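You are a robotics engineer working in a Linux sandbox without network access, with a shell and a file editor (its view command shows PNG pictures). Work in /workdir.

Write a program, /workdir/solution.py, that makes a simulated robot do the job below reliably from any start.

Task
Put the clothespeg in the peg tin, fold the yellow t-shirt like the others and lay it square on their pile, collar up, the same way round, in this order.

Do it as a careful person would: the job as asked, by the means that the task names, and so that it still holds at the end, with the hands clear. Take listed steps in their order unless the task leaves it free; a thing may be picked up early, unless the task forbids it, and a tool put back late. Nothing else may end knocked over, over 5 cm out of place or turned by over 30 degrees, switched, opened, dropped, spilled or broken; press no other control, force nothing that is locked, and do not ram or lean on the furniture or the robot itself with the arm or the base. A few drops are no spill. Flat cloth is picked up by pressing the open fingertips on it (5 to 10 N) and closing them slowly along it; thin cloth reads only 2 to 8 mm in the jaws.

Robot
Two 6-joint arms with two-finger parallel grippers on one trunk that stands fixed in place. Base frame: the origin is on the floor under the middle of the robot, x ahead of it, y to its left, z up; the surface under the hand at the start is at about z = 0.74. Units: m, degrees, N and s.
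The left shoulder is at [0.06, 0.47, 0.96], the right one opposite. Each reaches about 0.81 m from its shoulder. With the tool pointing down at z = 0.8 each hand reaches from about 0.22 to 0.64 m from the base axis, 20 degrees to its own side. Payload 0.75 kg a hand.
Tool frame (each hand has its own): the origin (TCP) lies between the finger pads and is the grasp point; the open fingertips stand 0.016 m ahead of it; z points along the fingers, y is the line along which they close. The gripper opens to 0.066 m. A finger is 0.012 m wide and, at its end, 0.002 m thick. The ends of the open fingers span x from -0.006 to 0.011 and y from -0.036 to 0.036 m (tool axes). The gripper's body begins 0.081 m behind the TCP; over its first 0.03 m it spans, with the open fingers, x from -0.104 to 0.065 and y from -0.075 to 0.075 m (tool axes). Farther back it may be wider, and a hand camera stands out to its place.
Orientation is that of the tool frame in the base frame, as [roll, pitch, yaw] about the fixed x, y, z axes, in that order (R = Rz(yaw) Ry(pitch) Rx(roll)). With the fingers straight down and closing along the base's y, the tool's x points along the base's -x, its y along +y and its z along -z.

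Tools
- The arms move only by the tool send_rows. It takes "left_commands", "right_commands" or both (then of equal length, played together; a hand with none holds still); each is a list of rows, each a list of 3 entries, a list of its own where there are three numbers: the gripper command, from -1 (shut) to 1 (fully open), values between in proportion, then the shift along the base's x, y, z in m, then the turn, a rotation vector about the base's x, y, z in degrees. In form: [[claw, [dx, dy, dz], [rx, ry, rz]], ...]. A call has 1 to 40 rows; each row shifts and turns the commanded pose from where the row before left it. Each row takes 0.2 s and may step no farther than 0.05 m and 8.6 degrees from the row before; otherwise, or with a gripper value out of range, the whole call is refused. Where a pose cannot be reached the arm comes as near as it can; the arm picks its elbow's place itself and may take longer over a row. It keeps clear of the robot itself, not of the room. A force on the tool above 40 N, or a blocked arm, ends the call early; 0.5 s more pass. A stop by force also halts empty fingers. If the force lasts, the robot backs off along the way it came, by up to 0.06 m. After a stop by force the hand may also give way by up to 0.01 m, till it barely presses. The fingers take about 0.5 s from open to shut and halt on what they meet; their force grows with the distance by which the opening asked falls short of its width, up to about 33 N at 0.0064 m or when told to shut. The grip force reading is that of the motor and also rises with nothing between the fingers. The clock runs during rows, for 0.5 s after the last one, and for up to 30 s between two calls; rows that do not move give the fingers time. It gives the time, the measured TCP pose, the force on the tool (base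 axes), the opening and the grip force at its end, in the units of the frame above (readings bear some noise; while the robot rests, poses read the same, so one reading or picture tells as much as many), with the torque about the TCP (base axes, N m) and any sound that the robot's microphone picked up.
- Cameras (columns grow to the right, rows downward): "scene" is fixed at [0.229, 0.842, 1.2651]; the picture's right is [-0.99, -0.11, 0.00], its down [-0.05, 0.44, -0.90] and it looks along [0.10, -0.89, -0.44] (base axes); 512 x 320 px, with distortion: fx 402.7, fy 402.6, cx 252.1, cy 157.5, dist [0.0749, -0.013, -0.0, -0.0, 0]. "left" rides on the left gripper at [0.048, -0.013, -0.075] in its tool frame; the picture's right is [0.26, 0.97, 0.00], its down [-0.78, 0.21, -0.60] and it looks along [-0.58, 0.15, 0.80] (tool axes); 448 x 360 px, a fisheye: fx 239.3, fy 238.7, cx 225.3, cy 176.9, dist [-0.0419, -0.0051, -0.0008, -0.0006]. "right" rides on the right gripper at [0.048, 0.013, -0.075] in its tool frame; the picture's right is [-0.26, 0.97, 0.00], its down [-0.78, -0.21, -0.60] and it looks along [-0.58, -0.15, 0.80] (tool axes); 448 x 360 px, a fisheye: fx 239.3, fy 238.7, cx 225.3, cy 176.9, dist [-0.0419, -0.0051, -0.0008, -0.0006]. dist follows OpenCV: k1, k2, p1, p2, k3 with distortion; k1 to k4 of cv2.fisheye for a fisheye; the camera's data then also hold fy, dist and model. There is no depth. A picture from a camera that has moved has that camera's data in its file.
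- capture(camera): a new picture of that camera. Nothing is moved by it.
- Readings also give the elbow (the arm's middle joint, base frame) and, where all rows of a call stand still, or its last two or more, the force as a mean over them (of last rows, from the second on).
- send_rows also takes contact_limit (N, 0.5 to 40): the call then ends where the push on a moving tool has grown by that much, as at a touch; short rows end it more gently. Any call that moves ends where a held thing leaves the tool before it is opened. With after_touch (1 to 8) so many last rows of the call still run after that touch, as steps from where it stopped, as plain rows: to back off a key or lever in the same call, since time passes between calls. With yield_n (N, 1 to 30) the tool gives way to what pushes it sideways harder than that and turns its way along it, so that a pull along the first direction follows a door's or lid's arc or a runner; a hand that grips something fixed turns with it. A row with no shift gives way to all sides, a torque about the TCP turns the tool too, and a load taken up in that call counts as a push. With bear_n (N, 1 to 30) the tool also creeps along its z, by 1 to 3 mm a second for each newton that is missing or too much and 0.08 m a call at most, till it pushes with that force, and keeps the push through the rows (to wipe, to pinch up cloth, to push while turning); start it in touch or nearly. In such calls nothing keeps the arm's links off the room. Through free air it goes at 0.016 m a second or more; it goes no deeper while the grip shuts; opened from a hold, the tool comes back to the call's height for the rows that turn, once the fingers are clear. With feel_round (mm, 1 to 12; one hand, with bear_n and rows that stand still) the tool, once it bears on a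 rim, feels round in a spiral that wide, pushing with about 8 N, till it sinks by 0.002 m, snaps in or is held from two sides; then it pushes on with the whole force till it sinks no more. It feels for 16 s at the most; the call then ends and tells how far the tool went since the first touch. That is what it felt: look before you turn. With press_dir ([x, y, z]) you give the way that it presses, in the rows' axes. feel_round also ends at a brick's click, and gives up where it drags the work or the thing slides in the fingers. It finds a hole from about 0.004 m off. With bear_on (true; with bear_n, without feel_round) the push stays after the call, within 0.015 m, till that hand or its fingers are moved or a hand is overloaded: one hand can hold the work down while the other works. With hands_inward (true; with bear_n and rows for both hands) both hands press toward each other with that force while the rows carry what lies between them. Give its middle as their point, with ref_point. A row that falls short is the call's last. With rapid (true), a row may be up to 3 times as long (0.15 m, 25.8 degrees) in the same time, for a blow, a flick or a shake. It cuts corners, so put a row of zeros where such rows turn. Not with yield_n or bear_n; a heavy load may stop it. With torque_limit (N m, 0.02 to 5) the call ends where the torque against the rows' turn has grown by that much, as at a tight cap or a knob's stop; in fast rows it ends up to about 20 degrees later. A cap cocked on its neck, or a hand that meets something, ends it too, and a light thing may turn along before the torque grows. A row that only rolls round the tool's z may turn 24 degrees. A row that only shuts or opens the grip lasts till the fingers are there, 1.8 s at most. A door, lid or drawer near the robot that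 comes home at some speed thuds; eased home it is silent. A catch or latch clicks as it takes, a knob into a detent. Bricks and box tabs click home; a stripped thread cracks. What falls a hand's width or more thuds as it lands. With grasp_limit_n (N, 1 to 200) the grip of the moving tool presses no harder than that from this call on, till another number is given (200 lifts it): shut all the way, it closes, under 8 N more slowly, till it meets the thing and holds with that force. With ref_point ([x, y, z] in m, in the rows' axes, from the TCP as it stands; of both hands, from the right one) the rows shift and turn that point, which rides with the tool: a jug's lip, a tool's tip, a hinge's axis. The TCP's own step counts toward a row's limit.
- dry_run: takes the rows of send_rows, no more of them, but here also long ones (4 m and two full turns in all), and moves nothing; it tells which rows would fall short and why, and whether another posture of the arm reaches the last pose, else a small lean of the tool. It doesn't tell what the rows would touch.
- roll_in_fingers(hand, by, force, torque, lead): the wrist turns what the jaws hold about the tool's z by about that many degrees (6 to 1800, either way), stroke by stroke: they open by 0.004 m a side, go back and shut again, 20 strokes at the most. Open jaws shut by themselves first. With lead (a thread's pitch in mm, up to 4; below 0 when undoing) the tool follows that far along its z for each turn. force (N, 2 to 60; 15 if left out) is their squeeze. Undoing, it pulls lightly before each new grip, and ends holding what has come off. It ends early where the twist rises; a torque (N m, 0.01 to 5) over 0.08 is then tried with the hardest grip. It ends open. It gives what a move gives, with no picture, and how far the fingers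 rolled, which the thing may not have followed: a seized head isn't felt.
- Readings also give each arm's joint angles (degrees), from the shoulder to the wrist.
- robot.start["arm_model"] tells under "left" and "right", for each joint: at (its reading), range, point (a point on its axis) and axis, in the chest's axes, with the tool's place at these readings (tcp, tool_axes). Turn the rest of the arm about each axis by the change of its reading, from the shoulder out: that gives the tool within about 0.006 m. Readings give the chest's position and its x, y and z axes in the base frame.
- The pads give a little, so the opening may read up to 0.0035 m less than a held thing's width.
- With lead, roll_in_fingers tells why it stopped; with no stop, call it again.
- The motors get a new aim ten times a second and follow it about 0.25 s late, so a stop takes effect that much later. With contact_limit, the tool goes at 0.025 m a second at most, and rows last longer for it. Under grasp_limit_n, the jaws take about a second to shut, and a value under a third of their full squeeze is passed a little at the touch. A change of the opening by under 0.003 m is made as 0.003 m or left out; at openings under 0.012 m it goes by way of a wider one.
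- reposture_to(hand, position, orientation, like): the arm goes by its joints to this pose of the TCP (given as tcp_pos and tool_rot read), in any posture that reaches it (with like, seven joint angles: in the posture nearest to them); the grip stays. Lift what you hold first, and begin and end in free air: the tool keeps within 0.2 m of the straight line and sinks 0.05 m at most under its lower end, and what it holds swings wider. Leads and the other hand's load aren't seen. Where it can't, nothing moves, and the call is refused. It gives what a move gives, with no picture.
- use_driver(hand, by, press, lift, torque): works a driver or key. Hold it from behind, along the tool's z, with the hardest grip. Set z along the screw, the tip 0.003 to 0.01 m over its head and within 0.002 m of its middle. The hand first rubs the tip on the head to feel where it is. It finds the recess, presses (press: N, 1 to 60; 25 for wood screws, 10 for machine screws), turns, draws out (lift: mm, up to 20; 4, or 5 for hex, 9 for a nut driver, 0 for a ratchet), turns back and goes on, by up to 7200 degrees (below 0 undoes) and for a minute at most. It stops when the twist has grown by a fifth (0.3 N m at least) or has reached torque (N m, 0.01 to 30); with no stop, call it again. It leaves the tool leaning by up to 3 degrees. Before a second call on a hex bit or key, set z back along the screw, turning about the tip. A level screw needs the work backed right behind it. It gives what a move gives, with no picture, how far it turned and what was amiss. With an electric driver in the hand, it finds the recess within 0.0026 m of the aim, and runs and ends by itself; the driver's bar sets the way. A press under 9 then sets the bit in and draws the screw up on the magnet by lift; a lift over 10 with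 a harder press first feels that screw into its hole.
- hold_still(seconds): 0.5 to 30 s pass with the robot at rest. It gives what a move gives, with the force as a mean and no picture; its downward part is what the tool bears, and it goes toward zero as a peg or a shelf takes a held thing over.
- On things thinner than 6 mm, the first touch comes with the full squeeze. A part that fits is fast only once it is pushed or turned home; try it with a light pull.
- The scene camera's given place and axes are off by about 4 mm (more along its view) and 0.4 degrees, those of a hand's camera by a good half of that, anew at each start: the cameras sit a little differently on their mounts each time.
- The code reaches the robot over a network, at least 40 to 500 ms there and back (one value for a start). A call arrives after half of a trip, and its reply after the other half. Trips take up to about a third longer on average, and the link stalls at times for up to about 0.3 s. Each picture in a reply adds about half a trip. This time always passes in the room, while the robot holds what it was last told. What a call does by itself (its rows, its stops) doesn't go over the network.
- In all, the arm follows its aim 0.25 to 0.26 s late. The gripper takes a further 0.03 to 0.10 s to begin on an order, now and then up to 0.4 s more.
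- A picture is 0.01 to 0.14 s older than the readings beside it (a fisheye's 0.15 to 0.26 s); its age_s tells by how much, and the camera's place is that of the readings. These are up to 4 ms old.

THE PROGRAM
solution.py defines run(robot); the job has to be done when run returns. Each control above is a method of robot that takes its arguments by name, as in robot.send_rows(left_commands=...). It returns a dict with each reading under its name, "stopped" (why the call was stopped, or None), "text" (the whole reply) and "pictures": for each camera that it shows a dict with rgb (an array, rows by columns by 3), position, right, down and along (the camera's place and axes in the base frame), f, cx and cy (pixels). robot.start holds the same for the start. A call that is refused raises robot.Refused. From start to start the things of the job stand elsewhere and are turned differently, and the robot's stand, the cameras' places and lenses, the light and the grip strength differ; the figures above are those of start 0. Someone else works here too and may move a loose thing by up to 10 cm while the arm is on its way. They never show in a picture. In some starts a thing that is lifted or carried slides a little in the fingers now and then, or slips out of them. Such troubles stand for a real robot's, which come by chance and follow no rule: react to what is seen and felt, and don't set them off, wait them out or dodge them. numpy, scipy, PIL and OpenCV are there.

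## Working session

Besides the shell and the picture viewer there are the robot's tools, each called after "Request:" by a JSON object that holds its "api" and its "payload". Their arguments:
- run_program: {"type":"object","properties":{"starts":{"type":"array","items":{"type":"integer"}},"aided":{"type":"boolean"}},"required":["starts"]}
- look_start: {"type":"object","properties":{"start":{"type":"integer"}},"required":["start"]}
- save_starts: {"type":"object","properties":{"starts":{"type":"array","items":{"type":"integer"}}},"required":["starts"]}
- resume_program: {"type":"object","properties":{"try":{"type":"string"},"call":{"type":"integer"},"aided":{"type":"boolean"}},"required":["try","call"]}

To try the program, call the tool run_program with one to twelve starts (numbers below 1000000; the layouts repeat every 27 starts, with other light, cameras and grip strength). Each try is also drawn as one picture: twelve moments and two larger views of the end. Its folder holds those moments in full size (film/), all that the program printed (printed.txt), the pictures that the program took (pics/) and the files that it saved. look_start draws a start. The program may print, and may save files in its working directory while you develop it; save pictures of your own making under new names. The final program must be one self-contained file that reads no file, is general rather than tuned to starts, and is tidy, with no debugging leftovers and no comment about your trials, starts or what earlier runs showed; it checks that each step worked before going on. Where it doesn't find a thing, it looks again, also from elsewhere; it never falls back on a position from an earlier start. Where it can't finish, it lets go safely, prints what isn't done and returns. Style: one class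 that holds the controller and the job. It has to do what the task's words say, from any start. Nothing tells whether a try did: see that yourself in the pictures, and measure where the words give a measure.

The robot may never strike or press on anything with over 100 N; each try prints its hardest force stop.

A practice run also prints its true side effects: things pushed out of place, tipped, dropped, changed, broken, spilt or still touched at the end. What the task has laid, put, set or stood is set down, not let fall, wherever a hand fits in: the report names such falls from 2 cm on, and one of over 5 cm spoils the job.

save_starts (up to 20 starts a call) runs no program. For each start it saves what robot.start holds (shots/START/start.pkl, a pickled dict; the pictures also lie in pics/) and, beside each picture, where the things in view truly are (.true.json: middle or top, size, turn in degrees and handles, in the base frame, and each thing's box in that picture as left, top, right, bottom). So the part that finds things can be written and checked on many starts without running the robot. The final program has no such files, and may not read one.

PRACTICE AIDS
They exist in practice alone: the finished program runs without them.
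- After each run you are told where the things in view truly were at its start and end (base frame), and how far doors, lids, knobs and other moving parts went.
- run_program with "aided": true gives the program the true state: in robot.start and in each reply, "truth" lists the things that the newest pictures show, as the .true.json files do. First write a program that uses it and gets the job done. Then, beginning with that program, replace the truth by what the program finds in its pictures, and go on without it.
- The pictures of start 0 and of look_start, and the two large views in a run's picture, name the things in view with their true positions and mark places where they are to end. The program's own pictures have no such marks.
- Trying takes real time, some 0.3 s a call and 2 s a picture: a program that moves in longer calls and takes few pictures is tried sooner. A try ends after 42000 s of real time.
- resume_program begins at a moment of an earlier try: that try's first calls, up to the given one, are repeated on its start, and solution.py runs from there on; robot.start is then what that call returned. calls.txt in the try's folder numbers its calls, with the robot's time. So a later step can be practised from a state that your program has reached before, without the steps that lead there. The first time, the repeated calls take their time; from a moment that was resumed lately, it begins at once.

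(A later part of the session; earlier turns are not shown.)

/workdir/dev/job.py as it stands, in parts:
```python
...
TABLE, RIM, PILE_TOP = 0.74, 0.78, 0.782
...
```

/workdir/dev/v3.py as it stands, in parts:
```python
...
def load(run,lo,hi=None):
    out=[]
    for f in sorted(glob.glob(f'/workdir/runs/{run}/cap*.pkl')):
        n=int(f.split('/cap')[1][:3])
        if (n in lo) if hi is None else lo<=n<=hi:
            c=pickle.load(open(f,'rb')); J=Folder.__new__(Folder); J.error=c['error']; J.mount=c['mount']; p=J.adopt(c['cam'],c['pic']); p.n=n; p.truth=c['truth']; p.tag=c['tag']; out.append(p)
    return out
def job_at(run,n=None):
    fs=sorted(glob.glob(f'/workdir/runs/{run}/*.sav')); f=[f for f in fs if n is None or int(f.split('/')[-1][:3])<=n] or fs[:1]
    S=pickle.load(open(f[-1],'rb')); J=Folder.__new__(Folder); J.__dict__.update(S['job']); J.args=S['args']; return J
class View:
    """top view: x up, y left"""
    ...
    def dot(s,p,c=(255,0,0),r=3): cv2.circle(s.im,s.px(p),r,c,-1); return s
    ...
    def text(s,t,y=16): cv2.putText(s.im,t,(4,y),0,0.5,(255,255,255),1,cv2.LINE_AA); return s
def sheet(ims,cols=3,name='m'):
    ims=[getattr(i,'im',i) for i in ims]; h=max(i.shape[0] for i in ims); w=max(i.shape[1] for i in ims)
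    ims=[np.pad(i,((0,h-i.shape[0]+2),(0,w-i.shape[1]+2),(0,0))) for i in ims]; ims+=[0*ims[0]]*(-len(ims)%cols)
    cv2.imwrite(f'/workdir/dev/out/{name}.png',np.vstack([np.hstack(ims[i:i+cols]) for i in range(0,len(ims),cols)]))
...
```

View /workdir/dev/out/m.png

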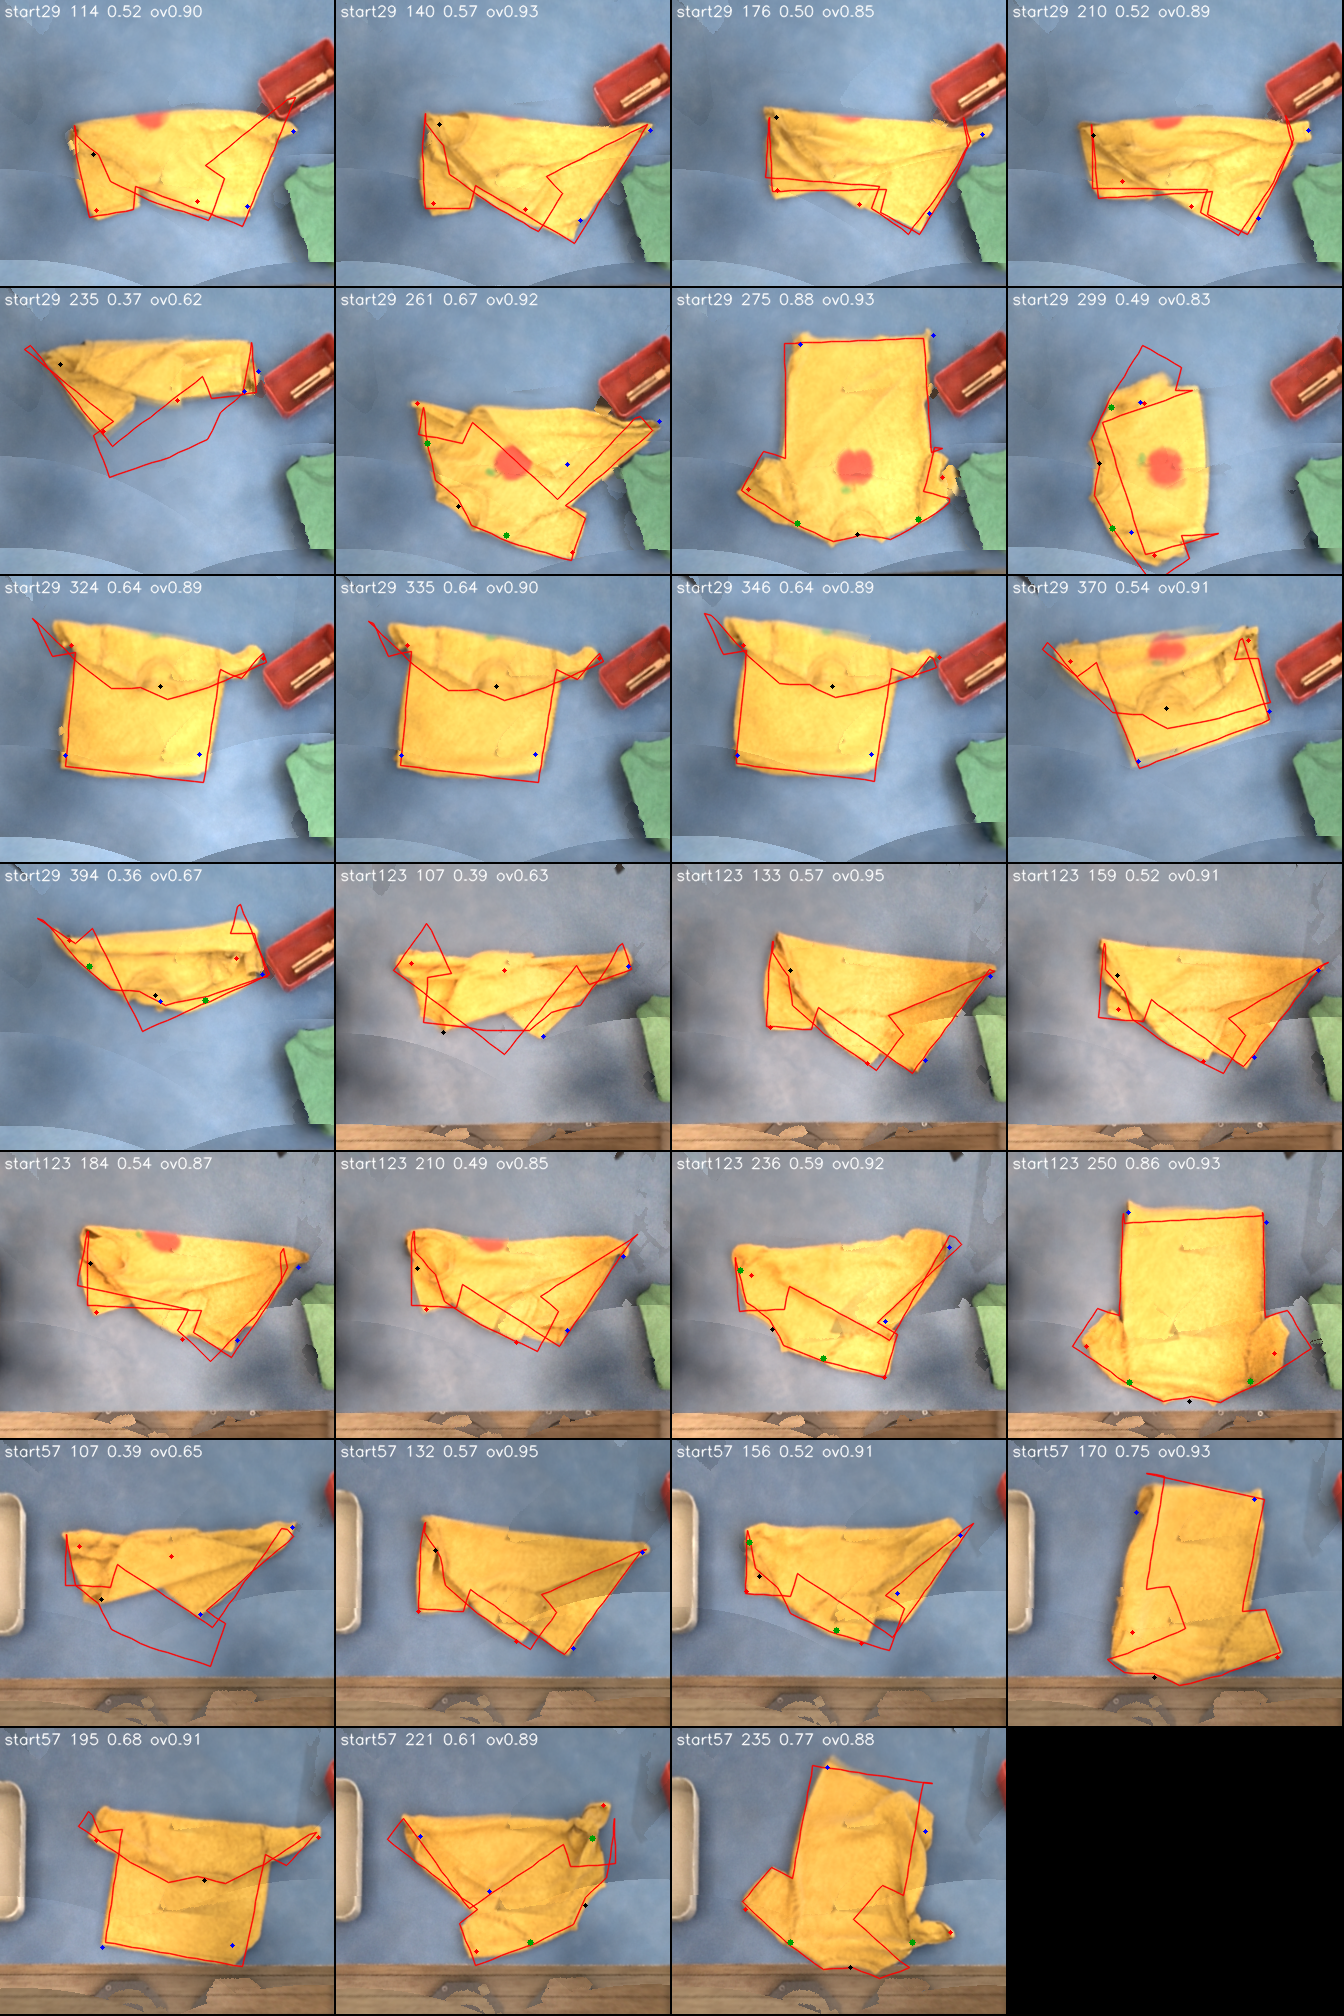

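```bash
cd /workdir/dev; awk '/^#45[4-9] |^#46[0-9] |^#47[0-4] /' ../runs/026_start38/log.txt | cut -c1-520; echo; awk '/^#40[6-9] /' ../runs/026_start38/log.txt | cut -c1-400;  echo; awk '/^#33[0-2] |^#34[0-3] /' ../runs/026_start29/log.txt | cut -c1-400
```

```text
#454 advance [729.4 s,3 rows,real 3/11648]  | l [0.5,0.26,1.08] e[5,-4,-1] lean 8 F[-6,3,-3] w65.7 | r [0.5,-0.12,1.08] e[-1,4,-1] lean 16 F[-4,-4,-2] w65.9 stops so far: 1, the hardest at 40 N
#458 halve.pinch [736.6 s,17 rows,real 20/11676]  | l [0.374,0.184,0.801] e[9,-3,6] lean 2 F[0,0,2] w35.6 | r [0.364,-0.07,0.801] e[1,2,6] lean 1 F[1,1,2] w35.9 stops so far: 1, the hardest at 40 N
#459 halve.pinch [738.5 s,6 rows,real 25/11701]  | l [0.364,0.188,0.745] e[11,-4,14] lean 1 F[1,1,13] w4.6 | r [0.361,-0.074,0.744] e[3,2,14] lean 1 F[-3,-4,11] w3.6 stops so far: 1, the hardest at 40 N
#460 halve.pinch [739.9 s,1 rows,real 26/11728]  | l [0.364,0.188,0.79] e[2,2,-7] lean 4 F[2,-1,-2] w2.6 | r [0.361,-0.074,0.789] e[-4,-4,-10] lean 3 F[1,1,-3] w2.2 stops so far: 1, the hardest at 40 N
#461 halve.hoist [744.4 s,20 rows,real 82/11809]  | l [0.592,0.173,1.181] e[-7,8,-46] lean 33 F[-1,1,0] w2.5 | r [0.339,0.157,1.177] e[-5,-15,-46] lean 51 F[0,-2,-2] w2.1 left hand out of reach, approached as far as the arm can: row 18 (row 18: the arm is stretched; short by 0.017 m and 4.0 degrees) stops so far: 1, the hardest at 40 N
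#462 set_down.lay_aside [751.3 s,28 rows,real 107/11916] stopped in row 28 (left hand): the arm was blocked; the commanded pose is now the measured one | l [0.464,0.18,0.8] e[-3,-52,180] lean 11 F[6,-5,3] w2.5 | r [0.34,-0.42,1.04] e[-5,-18,-19] lean 10 F[-2,0,-2] w66.0 stops so far: 2, the hardest at 40 N stopped in row 28 (left hand): the arm was blocked; the commanded pose is now the measured one
#463 advance [753.7 s,8 rows,real 40/11956]  | l [0.37,0.24,1.105] e[93,-78,-1] lean 3 F[15,-13,11] w66.0 | r [0.37,-0.1,1.105] e[-1,1,-12] lean 1 F[-4,-5,-3] w66.0 stops so far: 2, the hardest at 40 N
#466 advance [755.4 s,3 rows,real 5/11970]  | l [0.5,0.26,1.08] e[-2,-47,21] lean 3 F[19,-11,14] w66.0 | r [0.5,-0.12,1.08] e[1,-2,-11] lean 16 F[-2,-3,-1] w66.0 stops so far: 2, the hardest at 40 N
#470 advance.take_end [758.9 s,5 rows,real 7/11983] stopped in row 5 (left hand): the arm was blocked; the commanded pose is now the measured one | l [0.34,0.42,1.04] e[221,-80,29] lean 1 F[8,-2,4] w66.0 stops so far: 3, the hardest at 40 N stopped in row 5 (left hand): the arm was blocked; the commanded pose is now the measured one
#471 set_down [760.3 s,3 rows,real 4/11987]  | l [0.561,0.34,1.149] e[-14,4,-32] lean 4 F[19,-6,10] w55.0 | r [0.5,-0.12,1.16] e[4,0,-22] lean 28 F[0,0,-2] w55.0 stops so far: 3, the hardest at 40 N
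#472 advance [762.7 s,6 rows,real 5/11992] stopped in row 6 (left hand): the arm was blocked; the commanded pose is now the measured one | l [0.37,0.24,1.105] e[154,36,12] lean 4 F[2,-1,2] w66.0 | r [0.37,-0.1,1.105] e[3,-3,-5] lean 1 F[3,2,2] w66.0 stops so far: 4, the hardest at 40 N stopped in row 6 (left hand): the arm was blocked; the commanded pose is now the measured one
#473 set_down [764.2 s,4 rows,real 4/11996]  | l [0.524,0.276,1.197] e[11,-4,-38] lean 15 F[16,-6,12] w55.0 | r [0.373,-0.103,1.18] e[1,1,-13] lean 15 F[5,5,4] w55.0 stops so far: 4, the hardest at 40 N
#474 advance [765.9 s,5 rows,real 4/12000]  | l [0.37,0.24,1.105] e[94,-67,14] lean 4 F[16,-13,16] w66.0 | r [0.37,-0.1,1.105] e[0,-2,-1] lean 1 F[0,1,0] w66.0 stops so far: 4, the hardest at 40 N

#407 advance.take_end [649.1 s,8 rows,real 10/10540]  | r [0.34,-0.42,1.04] e[2,4,5] lean 1 F[3,1,1] w65.5
#408 take_end.pinch [652.3 s,13 rows,real 10/10550]  | l [0.603,0.208,0.801] e[2,4,-1] lean 3 F[1,1,0] w55.0
#409 take_end.pinch [654.1 s,5 rows,real 24/10574] stopped in row 5 (left hand): the force on the tool passed its limit at 40 N (the readings are from after the stop); the commanded pose is now the measured one | l [0.599,0.205,0.749] e[-2,9,8] lean 2 F[0,1,5] w4.6 stops so far: 1, the hardest at 40 N stopped in row 5 (left hand): the force on the tool passed its limit at 40 N (the readings are fr

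#330 advance.take_end [485.3 s,8 rows,real 10/9864]  | r [0.34,-0.42,1.04] e[1,2,6] lean 2 F[3,0,1] w66.0
#331 take_end.pinch [488.5 s,13 rows,real 9/9873]  | l [0.704,0.289,0.799] e[-6,-1,-2] lean 32 F[1,-1,2] w54.8
#332 take_end.pinch [489.5 s,5 rows,real 11/9884] stopped in row 3 (left hand): the force on the tool passed its limit at 40 N (the readings are from after the stop); the commanded pose is now the measured one | l [0.707,0.291,0.747] e[-9,-6,26] lean 32 F[9,-4,0] w54.8 stops so far: 1, the hardest at 40 N stopped in row 3 (left hand): the force on the tool passed its limit at 40 N (the readings ar
#341 advance.take_end [498.8 s,5 rows,real 10/9930]  | l [0.34,0.42,1.04] e[6,-3,8] lean 2 F[4,0,2] w66.0 stops so far: 1, the hardest at 40 N
#342 take_end.pinch [501.6 s,11 rows,real 7/9937]  | r [0.642,-0.114,0.799] e[-4,0,-1] lean 27 F[0,1,1] w55.0 stops so far: 1, the hardest at 40 N
#343 take_end.pinch [502.8 s,5 rows,real 16/9953] stopped in row 4 (right hand): the force on the tool passed its limit at 42 N (the readings are from after the stop); the commanded pose is now the measured one | r [0.643,-0.116,0.746] e[-5,5,11] lean 28 F[4,3,-2] w9.0 stops so far: 2, the hardest at 42 N stopped in row 4 (right hand): the force on the tool passed its limit at 42 N (the readings a
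```

```bash
cd /workdir/dev; cat > q.py <<'EOF'
from v3 import *
for n in (450,465,467,474):
    for f in glob.glob(f'/workdir/runs/026_start38/cap{n}*.pkl')+glob.glob(f'/workdir/runs/026_start38/cap{n+1}*.pkl'):
        c=pickle.load(open(f,'rb')); print(f[-30:],c['state']['left_joint angles'],c['state']['left_tcp_pos'],c['state']['right_joint angles'])
J=job_at('026_start38',451); print({k:(v.frame.round(3)) for k,v in J.things.items()},J.edge)
EOF
python q.py; grep -n "shoulder_hold" ../runs/026_start38/log.txt | tail -2 | cut -c1-300; ls ../runs/026_start38/film | head -20
```

```text
art38/cap465_right_advance.pkl [38.1, 46.7, 0.0, 6.4, -2.3, 126.1, 6.9] [0.459, 0.1655, 1.1024] [50.9, 30.7, 0.0, 38.9, -1.6, 111.9, 28.0]
tart38/cap467_left_advance.pkl [31.1, 46.7, 0.0, 7.1, -2.4, 125.7, 1.4] [0.4942, 0.2161, 1.0997] [39.5, 34.9, 0.0, 38.0, -3.0, 92.1, 12.4]
art38/cap468_right_advance.pkl [31.1, 46.7, 0.0, 7.1, -2.4, 125.7, 1.4] [0.4942, 0.2161, 1.0997] [39.5, 34.9, 0.0, 38.0, -3.0, 92.1, 12.4]
tart38/cap475_left_advance.pkl [36.3, 44.9, 0.0, 6.5, 0.0, 126.1, 10.6] [0.4604, 0.1753, 1.1176] [50.3, 29.4, 0.0, 38.9, -0.9, 111.5, 27.8]
{'tin': array([ 0.713, -0.43 , 81.033]), 'pile': array([ 0.484, -0.473, -6.705]), 'tray': array([ 0.541,  0.481, -0.134])} 0.3240000000000002
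559:  = shoulder_hold <cost=0.660 spots={left:[0.342, -0.02] right:[0.504, -0.216]} yaws={left:-50.410 right:129.590} order=-1 span=0.259> (cpu 0.0)
578:  = shoulder_hold <cost=1.463 spots={left:[0.374, 0.184] right:[0.364, -0.07]} yaws={left:87.762 right:87.762} order=-1 span=0.259> (cpu 0.0)
00_0s.png
01_46s.png
02_97s.png
03_132s.png
04_184s.png
05_238s.png
06_350s.png
07_459s.png
08_545s.png
09_620s.png
10_705s.png
11_766s.png
```

```bash
cd /workdir/dev; grep -h "halve.hoist \[" ../runs/026_start*/log.txt | cut -c1-260; grep -h "out of reach" ../runs/026_start*/log.txt | cut -c1-60,150-400 | head -20; grep -A1 "= calibrate" ../runs/026_start38/log.txt | cut -c1-200
```

```text
#259 halve.hoist [416.4 s,18 rows,real 86/8091]  | l [0.567,0.014,1.177] e[4,-3,-9] lean 63 F[-3,2,-1] w2.9 | r [0.315,-0.0,1.184] e[5,2,-12] lean 29 F[4,7,5] w3.1
#284 halve.hoist [426.3 s,20 rows,real 110/9005]  | l [0.569,0.173,1.182] e[4,-5,-21] lean 41 F[6,-4,4] w2.4 | r [0.315,0.157,1.178] e[2,4,-4] lean 61 F[1,3,2] w2.2
#158 halve.hoist [245.5 s,18 rows,real 108/5092]  | l [0.567,0.014,1.177] e[2,0,-11] lean 62 F[-6,5,-2] w2.2 | r [0.315,-0.0,1.184] e[7,4,-12] lean 29 F[1,-1,-3] w3.0
#137 halve.hoist [223.5 s,20 rows,real 150/4509]  | l [0.592,0.173,1.181] e[7,-3,-22] lean 45 F[5,-3,2] w3.4 | r [0.339,0.157,1.177] e[4,1,-11] lean 63 F[-3,-8,-3] w2.2
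#461 halve.hoist [744.4 s,20 rows,real 82/11809]  | l [0.592,0.173,1.181] e[-7,8,-46] lean 33 F[-1,1,0] w2.5 | r [0.339,0.157,1.177] e[-5,-15,-46] lean 51 F[0,-2,-2] w2.1 left hand out of reach, approached as far as the arm can: row 18 (row 18: the arm is stre
#155 halve.hoist [278.1 s,20 rows,real 146/4658]  | l [0.569,0.173,1.182] e[8,-4,-19] lean 41 F[3,-2,1] w2.2 | r [0.315,0.157,1.178] e[4,3,-13] lean 61 F[-3,-7,-4] w2.2
#244 halve.hoist [387.3 s,18 rows,real 114/7816]  | l [0.592,0.014,1.176] e[3,-4,-10] lean 68 F[-2,2,0] w2.2 | r [0.338,-0.0,1.184] e[7,5,-18] lean 31 F[2,1,-2] w4.4
#129 halve.hoist [213.1 s,20 rows,real 162/4221]  | l [0.642,0.173,1.179] e[5,-2,-25] lean 55 F[-1,1,-2] w3.3 | r [0.389,0.157,1.175] e[4,0,-8] lean 70 F[-1,-6,-2] w2.2
#163 halve.hoist [239.2 s,20 rows,real 162/4080]  | l [0.569,0.173,1.182] e[6,-2,-26] lean 40 F[2,-2,-1] w2.7 | r [0.315,0.157,1.178] e[4,3,-12] lean 60 F[0,-3,-1] w2.3
#206 halve.hoist [312.5 s,18 rows,real 123/6467]  | l [0.568,0.014,1.177] e[3,1,-14] lean 63 F[-7,7,-4] w2.7 | r [0.315,-0.0,1.184] e[6,3,-13] lean 29 F[4,7,5] w2.4
#480 halve.hoist [720.1 s,17 rows,real 62/11247]  | l [0.567,0.014,1.177] e[1,1,-15] lean 62 F[-6,7,-4] w2.0 | r [0.315,-0.0,1.184] e[8,3,-29] lean 26 F[1,1,-1] w3.7 stops so far: 1, the hardest at 41 N
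#154 halve.hoist [273.7 s,20 rows,real 137/5363]  | l [0.569,0.173,1.182] e[7,-3,-18] lean 41 F[5,-4,2] w3.8 | r [0.315,0.157,1.178] e[3,1,-4] lean 60 F[-3,-8,-5] w2.2
#345 advance [506.6 s,10 rows,real 9/9977]  | l [0.37,0.24,1 w65.8 right hand out of reach, approached as far as the arm can: row 10 (row 10: joint 5 at its end (1 is at the shoulder); short by 0.01 m and 2.0 degrees) stops so far: 2, the hardest at 42 N
#461 halve.hoist [744.4 s,20 rows,real 82/11809]  | l [0.592an 51 F[0,-2,-2] w2.1 left hand out of reach, approached as far as the arm can: row 18 (row 18: the arm is stretched; short by 0.017 m and 4.0 degrees) stops so far: 1, the hardest at 40 N
    ! hoist a pose is out of reach
   ! halve a pose is out of reach
  ! advance a pose is out of reach
  = calibrate True (cpu 9.1)
   errors [ 0.2 -0.3  0.3 -0.4 -1.6  0.9] [-0.4 -0.1  0.   0.8 -0.8 -2.9]
```

```bash
cd /workdir/dev; cat > q.py <<'EOF'
from v3 import *
import re
for run in ('026_start38','026_start29'):
  print(run)
  for f in sorted(glob.glob(f'/workdir/runs/{run}/cap*_scene_advance.pkl')):
    c=pickle.load(open(f,'rb')); s=c['state']; print(f.split('/')[-1][:6],s['left_tcp_pos'],s['left_tool_rot'],'|',s['right_tcp_pos'],s['right_tool_rot'])
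EOF
python q.py; grep -h "^#409" ../runs/026_start38/log.txt | cut -c300-900; grep -n "409\|410" ../runs/026_start38/calls.txt | head; sed -n 455,463p ../runs/026_start38/calls.txt | cut -c1-300
```

```text
026_start38
cap081 [0.4938, 0.2611, 1.0747] [-178.9, 7.5, 149.5] | [0.4985, -0.1198, 1.0796] [178.1, 15.8, -153.3]
cap119 [0.495, 0.2617, 1.0754] [-178.8, 8.1, 149.5] | [0.5002, -0.1196, 1.0735] [178.4, 15.4, -153.1]
cap133 [0.4963, 0.2619, 1.0748] [-179.1, 7.9, 149.6] | [0.4983, -0.1217, 1.0794] [178.2, 15.9, -153.5]
cap223 [0.497, 0.2622, 1.0754] [-178.9, 8.0, 149.6] | [0.4976, -0.1205, 1.0781] [178.4, 15.3, -153.4]
cap238 [0.4956, 0.2614, 1.0757] [-178.9, 7.7, 149.7] | [0.4971, -0.1185, 1.076] [178.3, 15.0, -153.4]
cap348 [0.4981, 0.2613, 1.0763] [-179.0, 7.5, 149.7] | [0.5006, -0.1217, 1.0821] [178.3, 15.6, -153.5]
cap372 [0.4937, 0.2631, 1.0734] [-179.2, 7.6, 149.5] | [0.4968, -0.118, 1.0825] [178.2, 15.7, -153.3]
cap406 [0.4958, 0.2615, 1.0764] [-179.1, 7.7, 149.4] | [0.4979, -0.1209, 1.0785] [178.5, 15.1, -153.4]
cap417 [0.5013, 0.2605, 1.0777] [178.4, 6.6, 149.5] | [0.4967, -0.1193, 1.0772] [178.3, 15.0, -153.6]
cap443 [0.4999, 0.2605, 1.078] [178.5, 6.6, 149.5] | [0.4997, -0.1215, 1.0814] [178.5, 15.8, -153.4]
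cap457 [0.5008, 0.2577, 1.0773] [178.6, 6.6, 149.4] | [0.4965, -0.1163, 1.0777] [178.5, 15.0, -153.6]
cap469 [0.4942, 0.2161, 1.0997] [178.0, 0.6, 151.7] | [0.4978, -0.1227, 1.0679] [179.6, 15.3, -153.5]
026_start29
cap083 [0.5037, 0.2537, 1.0718] [-179.7, 11.0, 147.9] | [0.5045, -0.1189, 1.0897] [177.6, 17.7, -149.6]
cap119 [0.5043, 0.2511, 1.0716] [-179.7, 11.0, 148.0] | [0.5033, -0.1196, 1.0875] [177.6, 17.6, -149.5]
cap145 [0.5053, 0.2491, 1.0715] [-179.7, 11.3, 147.9] | [0.5054, -0.1189, 1.084] [177.7, 17.1, -149.5]
cap181 [0.5021, 0.2489, 1.0716] [180.0, 11.3, 147.9] | [0.5039, -0.1192, 1.0876] [177.6, 17.8, -149.6]
cap215 [0.5029, 0.2533, 1.0723] [-179.8, 11.3, 147.7] | [0.5062, -0.1211, 1.0869] [177.7, 17.3, -149.5]
cap240 [0.5035, 0.2492, 1.0721] [179.9, 11.2, 147.8] | [0.503, -0.1188, 1.0852] [177.6, 17.2, -149.5]
cap266 [0.5035, 0.2498, 1.0734] [-180.0, 11.2, 147.7] | [0.5048, -0.1193, 1.0876] [177.5, 17.8, -149.4]
cap280 [0.5037, 0.2531, 1.0708] [-179.7, 11.1, 147.6] | [0.5021, -0.1186, 1.0879] [177.5, 17.6, -149.7]
cap304 [0.5038, 0.2521, 1.0708] [-179.9, 11.5, 147.6] | [0.5053, -0.116, 1.0831] [177.7, 17.2, -149.3]
cap329 [0.5023, 0.2514, 1.0712] [-180.0, 11.3, 147.6] | [0.5009, -0.118, 1.0834] [177.8, 16.8, -149.5]
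cap340 [0.5099, 0.2532, 1.0778] [-179.3, 10.8, 148.6] | [0.5044, -0.1185, 1.0815] [177.5, 17.2, -149.7]
cap351 [0.511, 0.2504, 1.0798] [-179.1, 10.6, 148.5] | [0.4989, -0.1218, 1.0783] [178.7, 17.6, -149.9]
cap375 [0.508, 0.2503, 1.0801] [-179.1, 10.9, 148.7] | [0.5029, -0.1205, 1.0822] [178.2, 18.2, -150.2]
cap399 [0.5106, 0.2502, 1.0818] [-178.9, 10.9, 148.5] | [0.5004, -0.1227, 1.0797] [178.1, 17.9, -150.0]
0 N stopped in row 5 (left hand): the force on the tool passed its limit at 40 N (the readings are from after the stop); the commanded pose is now the measured one
258:258 409.0 s send_rows
409:409 654.1 s send_rows
410:410 655.4 s send_rows
455 729.5 s capture
456 729.7 s capture
457 729.9 s capture
458 736.6 s send_rows
459 738.5 s send_rows
460 739.9 s send_rows
461 744.4 s send_rows
462 751.3 s send_rows
463 753.7 s send_rows
```

```bash
cd /workdir/dev; cat pinchlog.py; python pinchlog.py 026 | cut -c1-150 | awk 'NR%2==0' | head -90
```

```text
import sys,re,glob,ast
import numpy as np
rows=[]
for run in sys.argv[1:]:
  for f in sorted(glob.glob(f'/workdir/runs/{run}*/log.txt')):
    seq=[]
    for l in open(f):
        if '> pinch' in l: seq=[]; rows.append((f.split('/')[3],seq))
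        m=re.match(r'#(\d+) (\S*)\.pinch ',l)
        if m: seq.append((int(m[1]),m[2],'stopped' in l,{h:(ast.literal_eval(p),ast.literal_eval(e),int(le),ast.literal_eval(F),float(w)) for h,p,e,le,F,w in re.findall(r'\| ([lr]) (\[.*?\]) e(\[.*?\]) lean (\d+) F(\[.*?\]) w([\d.]+)',l)}))
out=[]
for run,seq in rows:
    if len(seq)<2: continue
    for h in seq[1][3]:
        a,b=seq[0][3][h],seq[1][3][h]; w=seq[2][3][h][4] if len(seq)>2 and h in seq[2][3] else -1
        r=np.hypot(a[0][0]-0.06,a[0][1]-(0.47 if h=='l' else -0.47))
        out.append((seq[0][1],b[1][2]-a[1][2],'%s #%d %s r%.2f lean%d hover%d z%.3f d%d F%d w%.1f>%.1f %s'%(run[4:],seq[1][0],h,r,b[2],a[1][2],b[0][2]+b[1][2]/1000,b[1][2]-a[1][2],b[3][2],b[4],w,'STOP'*seq[1][2])))
for kind in sorted(set(o[0] for o in out)):
    print(kind)
    for o in sorted(o for o in out if o[0]==kind): print('  ',o[2])
   start67 #161 r r0.49 lean1 hover7 z0.755 d4 F10 w3.5>2.3 
   start123 #257 r r0.47 lean1 hover5 z0.756 d5 F11 w4.0>3.3 
   start68 #478 l r0.40 lean1 hover2 z0.757 d5 F12 w3.7>2.0 
   start33 #156 r r0.48 lean1 hover8 z0.757 d6 F12 w3.5>3.0 
   start57 #242 l r0.43 lean1 hover4 z0.757 d6 F13 w6.7>2.2 
   start68 #478 r r0.49 lean2 hover-7 z0.757 d6 F13 w4.4>3.7 
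   start47 #153 r r0.48 lean1 hover3 z0.758 d7 F11 w2.2>2.2 
   start76 #152 l r0.40 lean2 hover7 z0.759 d7 F20 w4.8>3.8 
   start38 #459 l r0.42 lean1 hover6 z0.759 d8 F13 w4.6>2.6 
   start38 #135 l r0.43 lean1 hover5 z0.761 d9 F19 w3.6>3.4 
   start29 #282 l r0.41 lean1 hover4 z0.762 d10 F21 w5.5>2.4 
   start76 #152 r r0.48 lean1 hover10 z0.761 d10 F17 w6.1>2.2 
lay_flat
   start33 #142 l r0.49 lean1 hover1 z0.757 d6 F9 w2.2>2.2 
   start68 #464 l r0.56 lean1 hover0 z0.757 d7 F11 w4.1>2.0 
   start29 #268 r r0.58 lean2 hover5 z0.757 d8 F9 w5.5>2.2 
   start47 #139 l r0.52 lean2 hover1 z0.759 d8 F11 w3.4>2.0 
   start62 #113 l r0.54 lean1 hover1 z0.758 d8 F10 w4.4>2.6 
   start68 #190 r r0.61 lean7 hover0 z0.757 d9 F12 w2.4>2.4 
   start47 #139 r r0.60 lean5 hover2 z0.759 d10 F11 w4.2>2.2 
   start123 #243 r r0.65 lean22 hover1 z0.757 d11 F10 w2.6>2.6 
   start38 #121 l r0.60 lean3 hover1 z0.761 d12 F12 w5.5>3.2 
   start57 #163 l r0.58 lean1 hover0 z0.761 d12 F12 w6.3>4.1 
   start29 #268 l r0.50 lean1 hover1 z0.763 d13 F15 w5.1>2.9 
   start57 #163 r r0.65 lean20 hover1 z0.760 d13 F13 w3.3>3.3 
   start76 #138 r r0.57 lean2 hover7 z0.763 d13 F16 w6.1>2.2 
   start29 #252 r r0.50 lean1 hover7 z0.754 d4 F13 w2.6>2.6 
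   start57 #187 l r0.42 lean1 hover5 z0.756 d4 F13 w3.0>3.0 
   start68 #97 l r0.50 lean1 hover2 z0.755 d4 F8 w2.4>2.4 
   start33 #124 l r0.44 lean1 hover2 z0.757 d5 F10 w6.5>2.7 
   start68 #448 l r0.46 lean1 hover1 z0.756 d5 F11 w4.4>4.1 
   start76 #404 l r0.45 lean1 hover3 z0.757 d5 F9 w3.5>3.5 
   start29 #387 r r0.56 lean1 hover-2 z0.755 d6 F9 w5.9>5.7 
   start33 #97 l r0.48 lean1 hover1 z0.757 d6 F12 w6.7>3.5 
   start57 #212 l r0.44 lean1 hover3 z0.757 d6 F9 w5.9>4.4 
   start68 #422 r r0.56 lean1 hover-10 z0.755 d6 F11 w3.7>3.7 
   start76 #97 l r0.45 lean1 hover5 z0.757 d6 F12 w3.8>3.2 
   start29 #157 r r0.60 lean6 hover6 z0.756 d7 F8 w5.1>4.4 
   start38 #360 r r0.57 lean1 hover3 z0.756 d7 F11 w4.6>4.4 
   start57 #149 l r0.46 lean1 hover3 z0.759 d7 F11 w4.4>3.7 
   start68 #88 r r0.56 lean1 hover4 z0.757 d7 F12 w4.8>4.1 
   start123 #150 l r0.53 lean1 hover3 z0.758 d8 F10 w3.3>3.3 
   start123 #97 l r0.48 lean1 hover3 z0.759 d8 F14 w4.6>4.4 
   start33 #88 r r0.55 lean1 hover8 z0.758 d8 F9 w5.3>4.5 
   start38 #384 l r0.49 lean1 hover3 z0.759 d8 F14 w3.9>3.5 
   start47 #123 l r0.46 lean2 hover2 z0.759 d8 F13 w4.5>3.9 
   start57 #97 l r0.50 lean1 hover2 z0.758 d8 F10 w5.9>4.4 
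   start76 #454 l r0.51 lean1 hover6 z0.758 d8 F14 w7.7>2.9 
   start29 #202 l r0.39 lean2 hover1 z0.761 d9 F20 w3.5>3.1 
   start57 #88 r r0.59 lean3 hover3 z0.758 d9 F9 w4.8>4.1 
   start76 #378 l r0.52 lean1 hover2 z0.760 d9 F10 w4.2>3.8 
   start38 #325 l r0.54 lean1 hover1 z0.760 d10 F10 w3.6>3.6 
   start67 #131 l r0.45 lean2 hover1 z0.761 d10 F14 w3.9>3.9 
   start76 #335 r r0.55 lean1 hover6 z0.760 d10 F8 w3.8>3.8 
   start29 #166 l r0.49 lean1 hover3 z0.761 d11 F22 w15.2>3.5 
   start68 #388 r r0.64 lean16 hover-12 z0.759 d11 F9 w4.8>4.1 
   start38 #316 r r0.68 lean39 hover-3 z0.760 d16 F11 w6.9>6.5 
take_end
   start123 #141 r r0.59 lean1 hover2 z0.755 d6 F7 w3.5>3.1 
   start29 #122 r r0.50 lean2 hover6 z0.757 d6 F8 w3.1>2.6 
   start57 #140 r r0.59 lean1 hover1 z0.756 d7 F6 w3.0>3.0 
   start57 #203 r r0.58 lean2 hover1 z0.756 d7 F9 w3.7>3.7 
   start68 #413 l r0.60 lean7 hover-2 z0.756 d7 F16 w5.8>3.1 
   start123 #192 r r0.60 lean8 hover-1 z0.757 d8 F7 w4.0>3.5 
   start29 #307 r r0.61 lean17 hover5 z0.756 d8 F8 w4.8>4.0 
   start68 #140 r r0.64 lean17 hover-1 z0.756 d8 F9 w2.7>2.4 
   start123 #115 r r0.62 lean11 hover0 z0.757 d9 F12 w4.0>2.6 
   start38 #409 l r0.60 lean2 hover-1 z0.757 d9 F5 w4.6>-1.0 STOP
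   start38 #307 l r0.47 lean2 hover3 z0.762 d10 F13 w10.1>6.2 
   start76 #113 r r0.49 lean2 hover9 z0.761 d11 F17 w4.8>4.2 
   start29 #343 r r0.68 lean28 hover-1 z0.757 d12 F-2 w9.0>-1.0 STOP
   start76 #421 r r0.56 lean2 hover7 z0.762 d12 F14 w3.5>3.2 
   start76 #470 r r0.60 lean10 hover5 z0.762 d14 F11 w3.8>3.8 
   start29 #243 l r0.55 lean2 hover-1 z0.765 d15 F15 w3.5>3.5 
   start76 #369 r r0.63 lean20 hover5 z0.763 d15 F22 w11.5>3.5 
   start29 #378 l r0.62 lean11 hover6 z0.765 d17 F14 w4.0>3.3 
   start29 #354 l r0.68 lean36 hover5 z0.765 d20 F13 w2.0>2.0 
take_halved
   start67 #252 r r0.59 lean3 hover3 z0.756 d8 F9 w6.6>6.4 
   start62 #229 l r0.47 lean9 hover5 z0.760 d9 F17 w7.0>6.7 
   start68 #288 r r0.56 lean1 hover2 z0.759 d9 F11 w7.1>7.1 
   start68 #556 r r0.54 lean4 hover-9 z0.758 d9 F12 w7.1>6.5 
   start38 #203 l r0.43 lean12 hover6 z0.762 d10 F22 w6.9>5.3 
   start123 #312 l r0.45 lean16 hover6 z0.762 d11 F16 w7.0>6.8 
   start38 #203 r r0.60 lean3 hover1 z0.759 d11 F11 w5.5>5.3 
   start57 #323 l r0.46 lean20 hover4 z0.762 d12 F15 w7.0>6.7 
   start57 #323 r r0.56 lean5 hover5 z0.763 d13 F11 w7.4>7.0 
   start76 #223 r r0.59 lean4 hover7 z0.764 d15 F16 w8.6>7.4 
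```

```bash
cd /workdir/dev; grep -n "true peg tin\|true clothespeg" ../runs/026_start67/log.txt | cut -c1-120; grep -n "^#" ../runs/026_start67/log.txt | awk -F'[: ]' '{print $1,$2,$3}' | awk 'NR%12==0' | tr '\n' ';'; echo; for r in 62 33 47 123 57 38 68 76 29; do echo $r; grep "true peg tin" ../runs/026_start$r/log.txt | cut -c1-70 | sed -n '1p;$p'; done
```

```text
13:      true clothespeg [0.33,0.165,0.748] 141.0
19:      true peg tin [0.646,-0.266,0.762] -66.0
80:      true clothespeg [0.643,-0.258,0.752] 113.0
83:      true peg tin [0.651,-0.264,0.762] -66.0
397:      true clothespeg [0.615,-0.459,0.752] 93.0
402:      true peg tin [0.62,-0.468,0.762] -87.0
435:      true clothespeg [0.62,-0.458,0.752] 92.0
438:      true peg tin [0.626,-0.467,0.762] -87.0
468:      true clothespeg [0.546,-0.436,0.752] 113.0
473:      true peg tin [0.555,-0.443,0.762] -66.0
487:      true clothespeg [0.563,-0.438,0.752] 105.0
492:      true peg tin [0.571,-0.446,0.762] -75.0
525:      true clothespeg [0.576,-0.438,0.752] 98.0
530:      true peg tin [0.583,-0.447,0.762] -81.0
547:      true peg tin [0.583,-0.447,0.762] -82.0
32 #26 stow_peg.deliver_peg;49 #46 stow_peg;70 #75 stow_peg.grasp_peg;97 #93 make_room.shift_tray;116 #114 advance.lift_heap;133 #130 open_out.pinch;156 #147 lay_flat.pinch;179 #164 advance.halve;200 #181 fetch_pile.push;219 #195 fetch_pile.push;245 #211 fetch_pile.push;264 #225 fetch_pile.push;283 #239 fetch_pile.push;310 #258 finish.drape;335 #272 return_pile.push;356 #286 finish.return_pile;384 #302 return_pile.push;407 #316 return_pile.push;427 #330 return_pile.push;461 #346 return_pile.push;495 #362 return_pile.push;515 #376 return_pile.push;539 #390 return_pile.find_pile;564 #408 ;
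62
      true peg tin [0.742,-0.307,0.762] -69.0
      true peg tin [0.736,-0.308,0.762] -67.0
33
      true peg tin [0.694,-0.212,0.762] -66.0
      true peg tin [0.677,-0.218,0.762] -63.0
47
      true peg tin [0.7,-0.209,0.762] -56.0
      true peg tin [0.691,-0.212,0.762] -53.0
123
      true peg tin [0.686,-0.396,0.762] -102.0
      true peg tin [0.69,-0.397,0.762] -104.0
57
      true peg tin [0.711,-0.341,0.762] -73.0
      true peg tin [0.703,-0.343,0.762] -72.0
38
      true peg tin [0.716,-0.427,0.762] -97.0
      true peg tin [0.709,-0.426,0.762] -98.0
68
      true peg tin [0.658,-0.422,0.762] -115.0
      true peg tin [0.673,-0.42,0.762] -117.0
76
      true peg tin [0.668,-0.352,0.762] -121.0
      true peg tin [0.666,-0.352,0.762] -121.0
29
      true peg tin [0.646,-0.209,0.762] -59.0
      true peg tin [0.634,-0.215,0.762] -58.0
```

```bash
cd /workdir/dev; cat > q.py <<'EOF'
from v3 import *
ims=[]
for ns in ([262,264],[275,277],[288,290],[298,300]):
    P=load('026_start67',ns[0]-1,ns[1]+1); print([p.n for p in P],P[-1].truth['peg tin']['centre'])
    V=View(P,z=TABLE+0.03,xr=(0.25,0.8),yr=(-0.7,0.0),res=0.0016).text(str(ns)); ims.append(V)
    for q in ((0.439,-0.229),(0.483,-0.261),(0.518,-0.304),(0.544,-0.36),(0.556,-0.405)): V.dot(q)
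sheet(ims,2)
J=job_at('026_start67',270); print(J.things['tin'].frame)
EOF
python q.py
```

```text
[262, 264] [0.651, -0.264, 0.762]
[275, 277] [0.651, -0.264, 0.762]
[288, 290] [0.651, -0.264, 0.762]
[297, 299] [0.651, -0.264, 0.762]
[  0.65056455  -0.25560469 116.42794993]
```

View /workdir/dev/out/m.png

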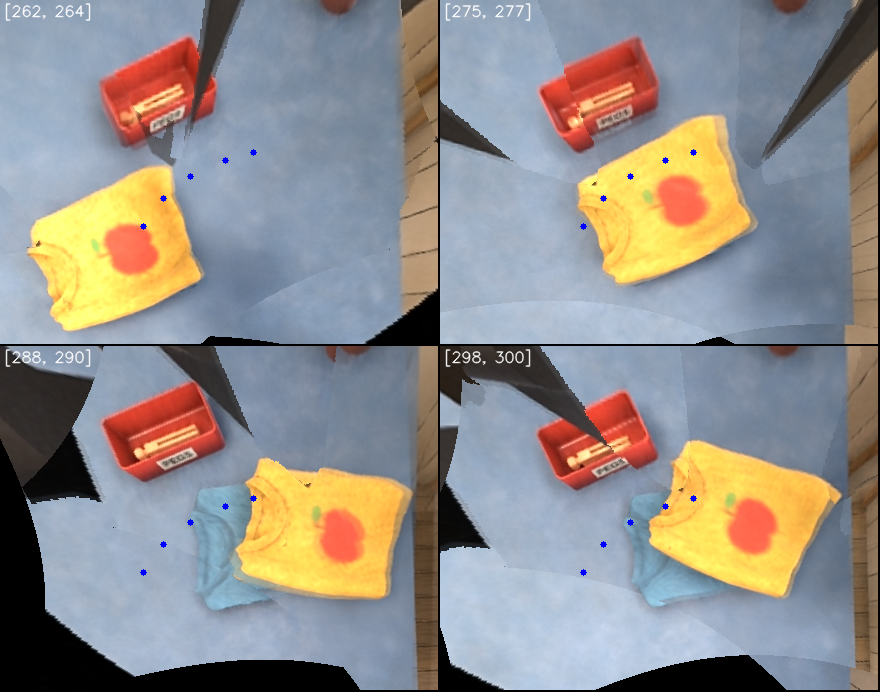

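```bash
cd /workdir/dev; sed -n 372,404p ../runs/026_start67/log.txt | cut -c1-200
```

```text
    > find_pile [[0.504, -0.464, 69.789]]
#296 return_pile.find_pile [440.1 s,13 rows,real 16/6317]  | r [0.455,-0.451,1.06] e[1,2,-12] lean 3 F[1,-1,-2] w66.0 stops so far: 1, the hardest at 41 N
#298 return_pile.find_pile [441.6 s,4 rows,real 4/6323]  | r [0.398,-0.494,1.06] e[5,4,-4] lean 1 F[4,0,1] w66.0 stops so far: 1, the hardest at 41 N
     = pile_in [0.511, -0.475, 65.662] (cpu 0.2)
     = find_pile pics2 (cpu 0.2)
      true yellow t-shirt [0.512,-0.489,0.794] [[0.54,-0.396,0.792],[0.536,-0.447,0.789],[0.494,-0.466,0.782],[0.565,-0.476,0.792]] [0.555,-0.38,0.783] 0.822 0.28
      true folded green t-shirt [0.525,-0.477,0.771] -25.0
      true folded blue t-shirt [0.486,-0.402,0.75] 7.0
      best_push [('right', '[0.594, -0.388, 245.662]', '[0.57, -0.504, 219.879]'), np.float64(3.5)] (cpu 0.0)
    > push [right arr(10, 3)]
#300 return_pile.push [444.5 s,10 rows,real 9/6333]  | l [0.34,0.42,1.04] e[1,-1,-3] lean 1 F[0,0,0] w66.0 | r [0.61,-0.352,0.776] e[0,0,-4] lean 14 F[-2,0,3] w66.0 stops so far: 1, the hardest at 41 
#301 return_pile.push [445.2 s,1 rows,real 4/6338]  | r [0.61,-0.353,0.766] e[1,1,5] lean 14 F[1,0,11] w66.0 stops so far: 1, the hardest at 41 N
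#302 return_pile.push [447.1 s,6 rows,real 9/6347]  | l [0.34,0.42,1.04] e[1,-1,-3] lean 1 F[-1,0,1] w66.0 | r [0.62,-0.331,0.776] e[6,4,19] lean 8 F[-12,-2,20] w64.9 stops so far: 1, the hardest at 4
#303 return_pile.push [448.9 s,6 rows,real 7/6354]  | l [0.34,0.42,1.04] e[1,-1,-3] lean 1 F[0,1,-1] w66.0 | r [0.629,-0.31,0.776] e[-3,3,-4] lean 2 F[-4,-1,1] w65.9 stops so far: 1, the hardest at 41
#304 return_pile.push [449.7 s,1 rows,real 5/6359]  | r [0.632,-0.313,0.767] e[-6,7,-6] lean 2 F[-10,-1,2] w65.8 stops so far: 1, the hardest at 41 N
#305 return_pile.push [451.1 s,4 rows,real 25/6384]  | r [0.6,-0.386,0.771] e[0,11,-5] lean 22 F[6,3,2] w65.9 stops so far: 1, the hardest at 41 N
#306 return_pile.push [452.1 s,1 rows,real 38/6422]  | r [0.598,-0.403,0.768] e[-1,10,-3] lean 23 F[-4,0,2] w65.9 stops so far: 1, the hardest at 41 N
#307 return_pile.push [453.3 s,3 rows,real 39/6460]  | r [0.592,-0.457,0.766] e[1,8,-3] lean 24 F[5,1,2] w65.9 stops so far: 1, the hardest at 41 N
#308 return_pile.push [454.5 s,3 rows,real 41/6502]  | r [0.575,-0.507,0.765] e[2,9,-2] lean 27 F[3,0,3] w66.0 stops so far: 1, the hardest at 41 N
#309 return_pile.push [456.5 s,6 rows,real 40/6541]  | r [0.61,-0.478,0.888] e[-3,7,-22] lean 13 F[1,-1,-2] w66.0 stops so far: 1, the hardest at 41 N
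    > find_pile [[0.461, -0.556, 45.036]]
#310 return_pile.find_pile [458.9 s,9 rows,real 7/6548]  | r [0.417,-0.534,1.06] e[6,4,-6] lean 2 F[3,0,2] w66.0 stops so far: 1, the hardest at 41 N
#312 return_pile.find_pile [460.3 s,4 rows,real 4/6554]  | r [0.351,-0.562,1.06] e[6,5,-3] lean 1 F[4,-1,1] w66.0 stops so far: 1, the hardest at 41 N
     = pile_in [0.437, -0.534, 37.093] (cpu 0.2)
     = find_pile pics2 (cpu 0.3)
      true clothespeg [0.615,-0.459,0.752] 93.0
      true wash tin -87.0
      true yellow t-shirt [0.428,-0.556,0.794] [[0.496,-0.486,0.792],[0.468,-0.529,0.789],[0.422,-0.527,0.782],[0.481,-0.569,0.792]] [0.517,-0.478,0.783] 0.822 0.28
      true folded green t-shirt [0.445,-0.551,0.771] -52.0
      true folded blue t-shirt [0.457,-0.446,0.75] -6.0
      true peg tin [0.62,-0.468,0.762] -87.0
      best_push [('right', '[0.451, -0.636, 127.093]', '[0.342, -0.49, 86.986]'), np.float64(2.6)] (cpu 0.0)
    > push [right arr(15, 3)]
```

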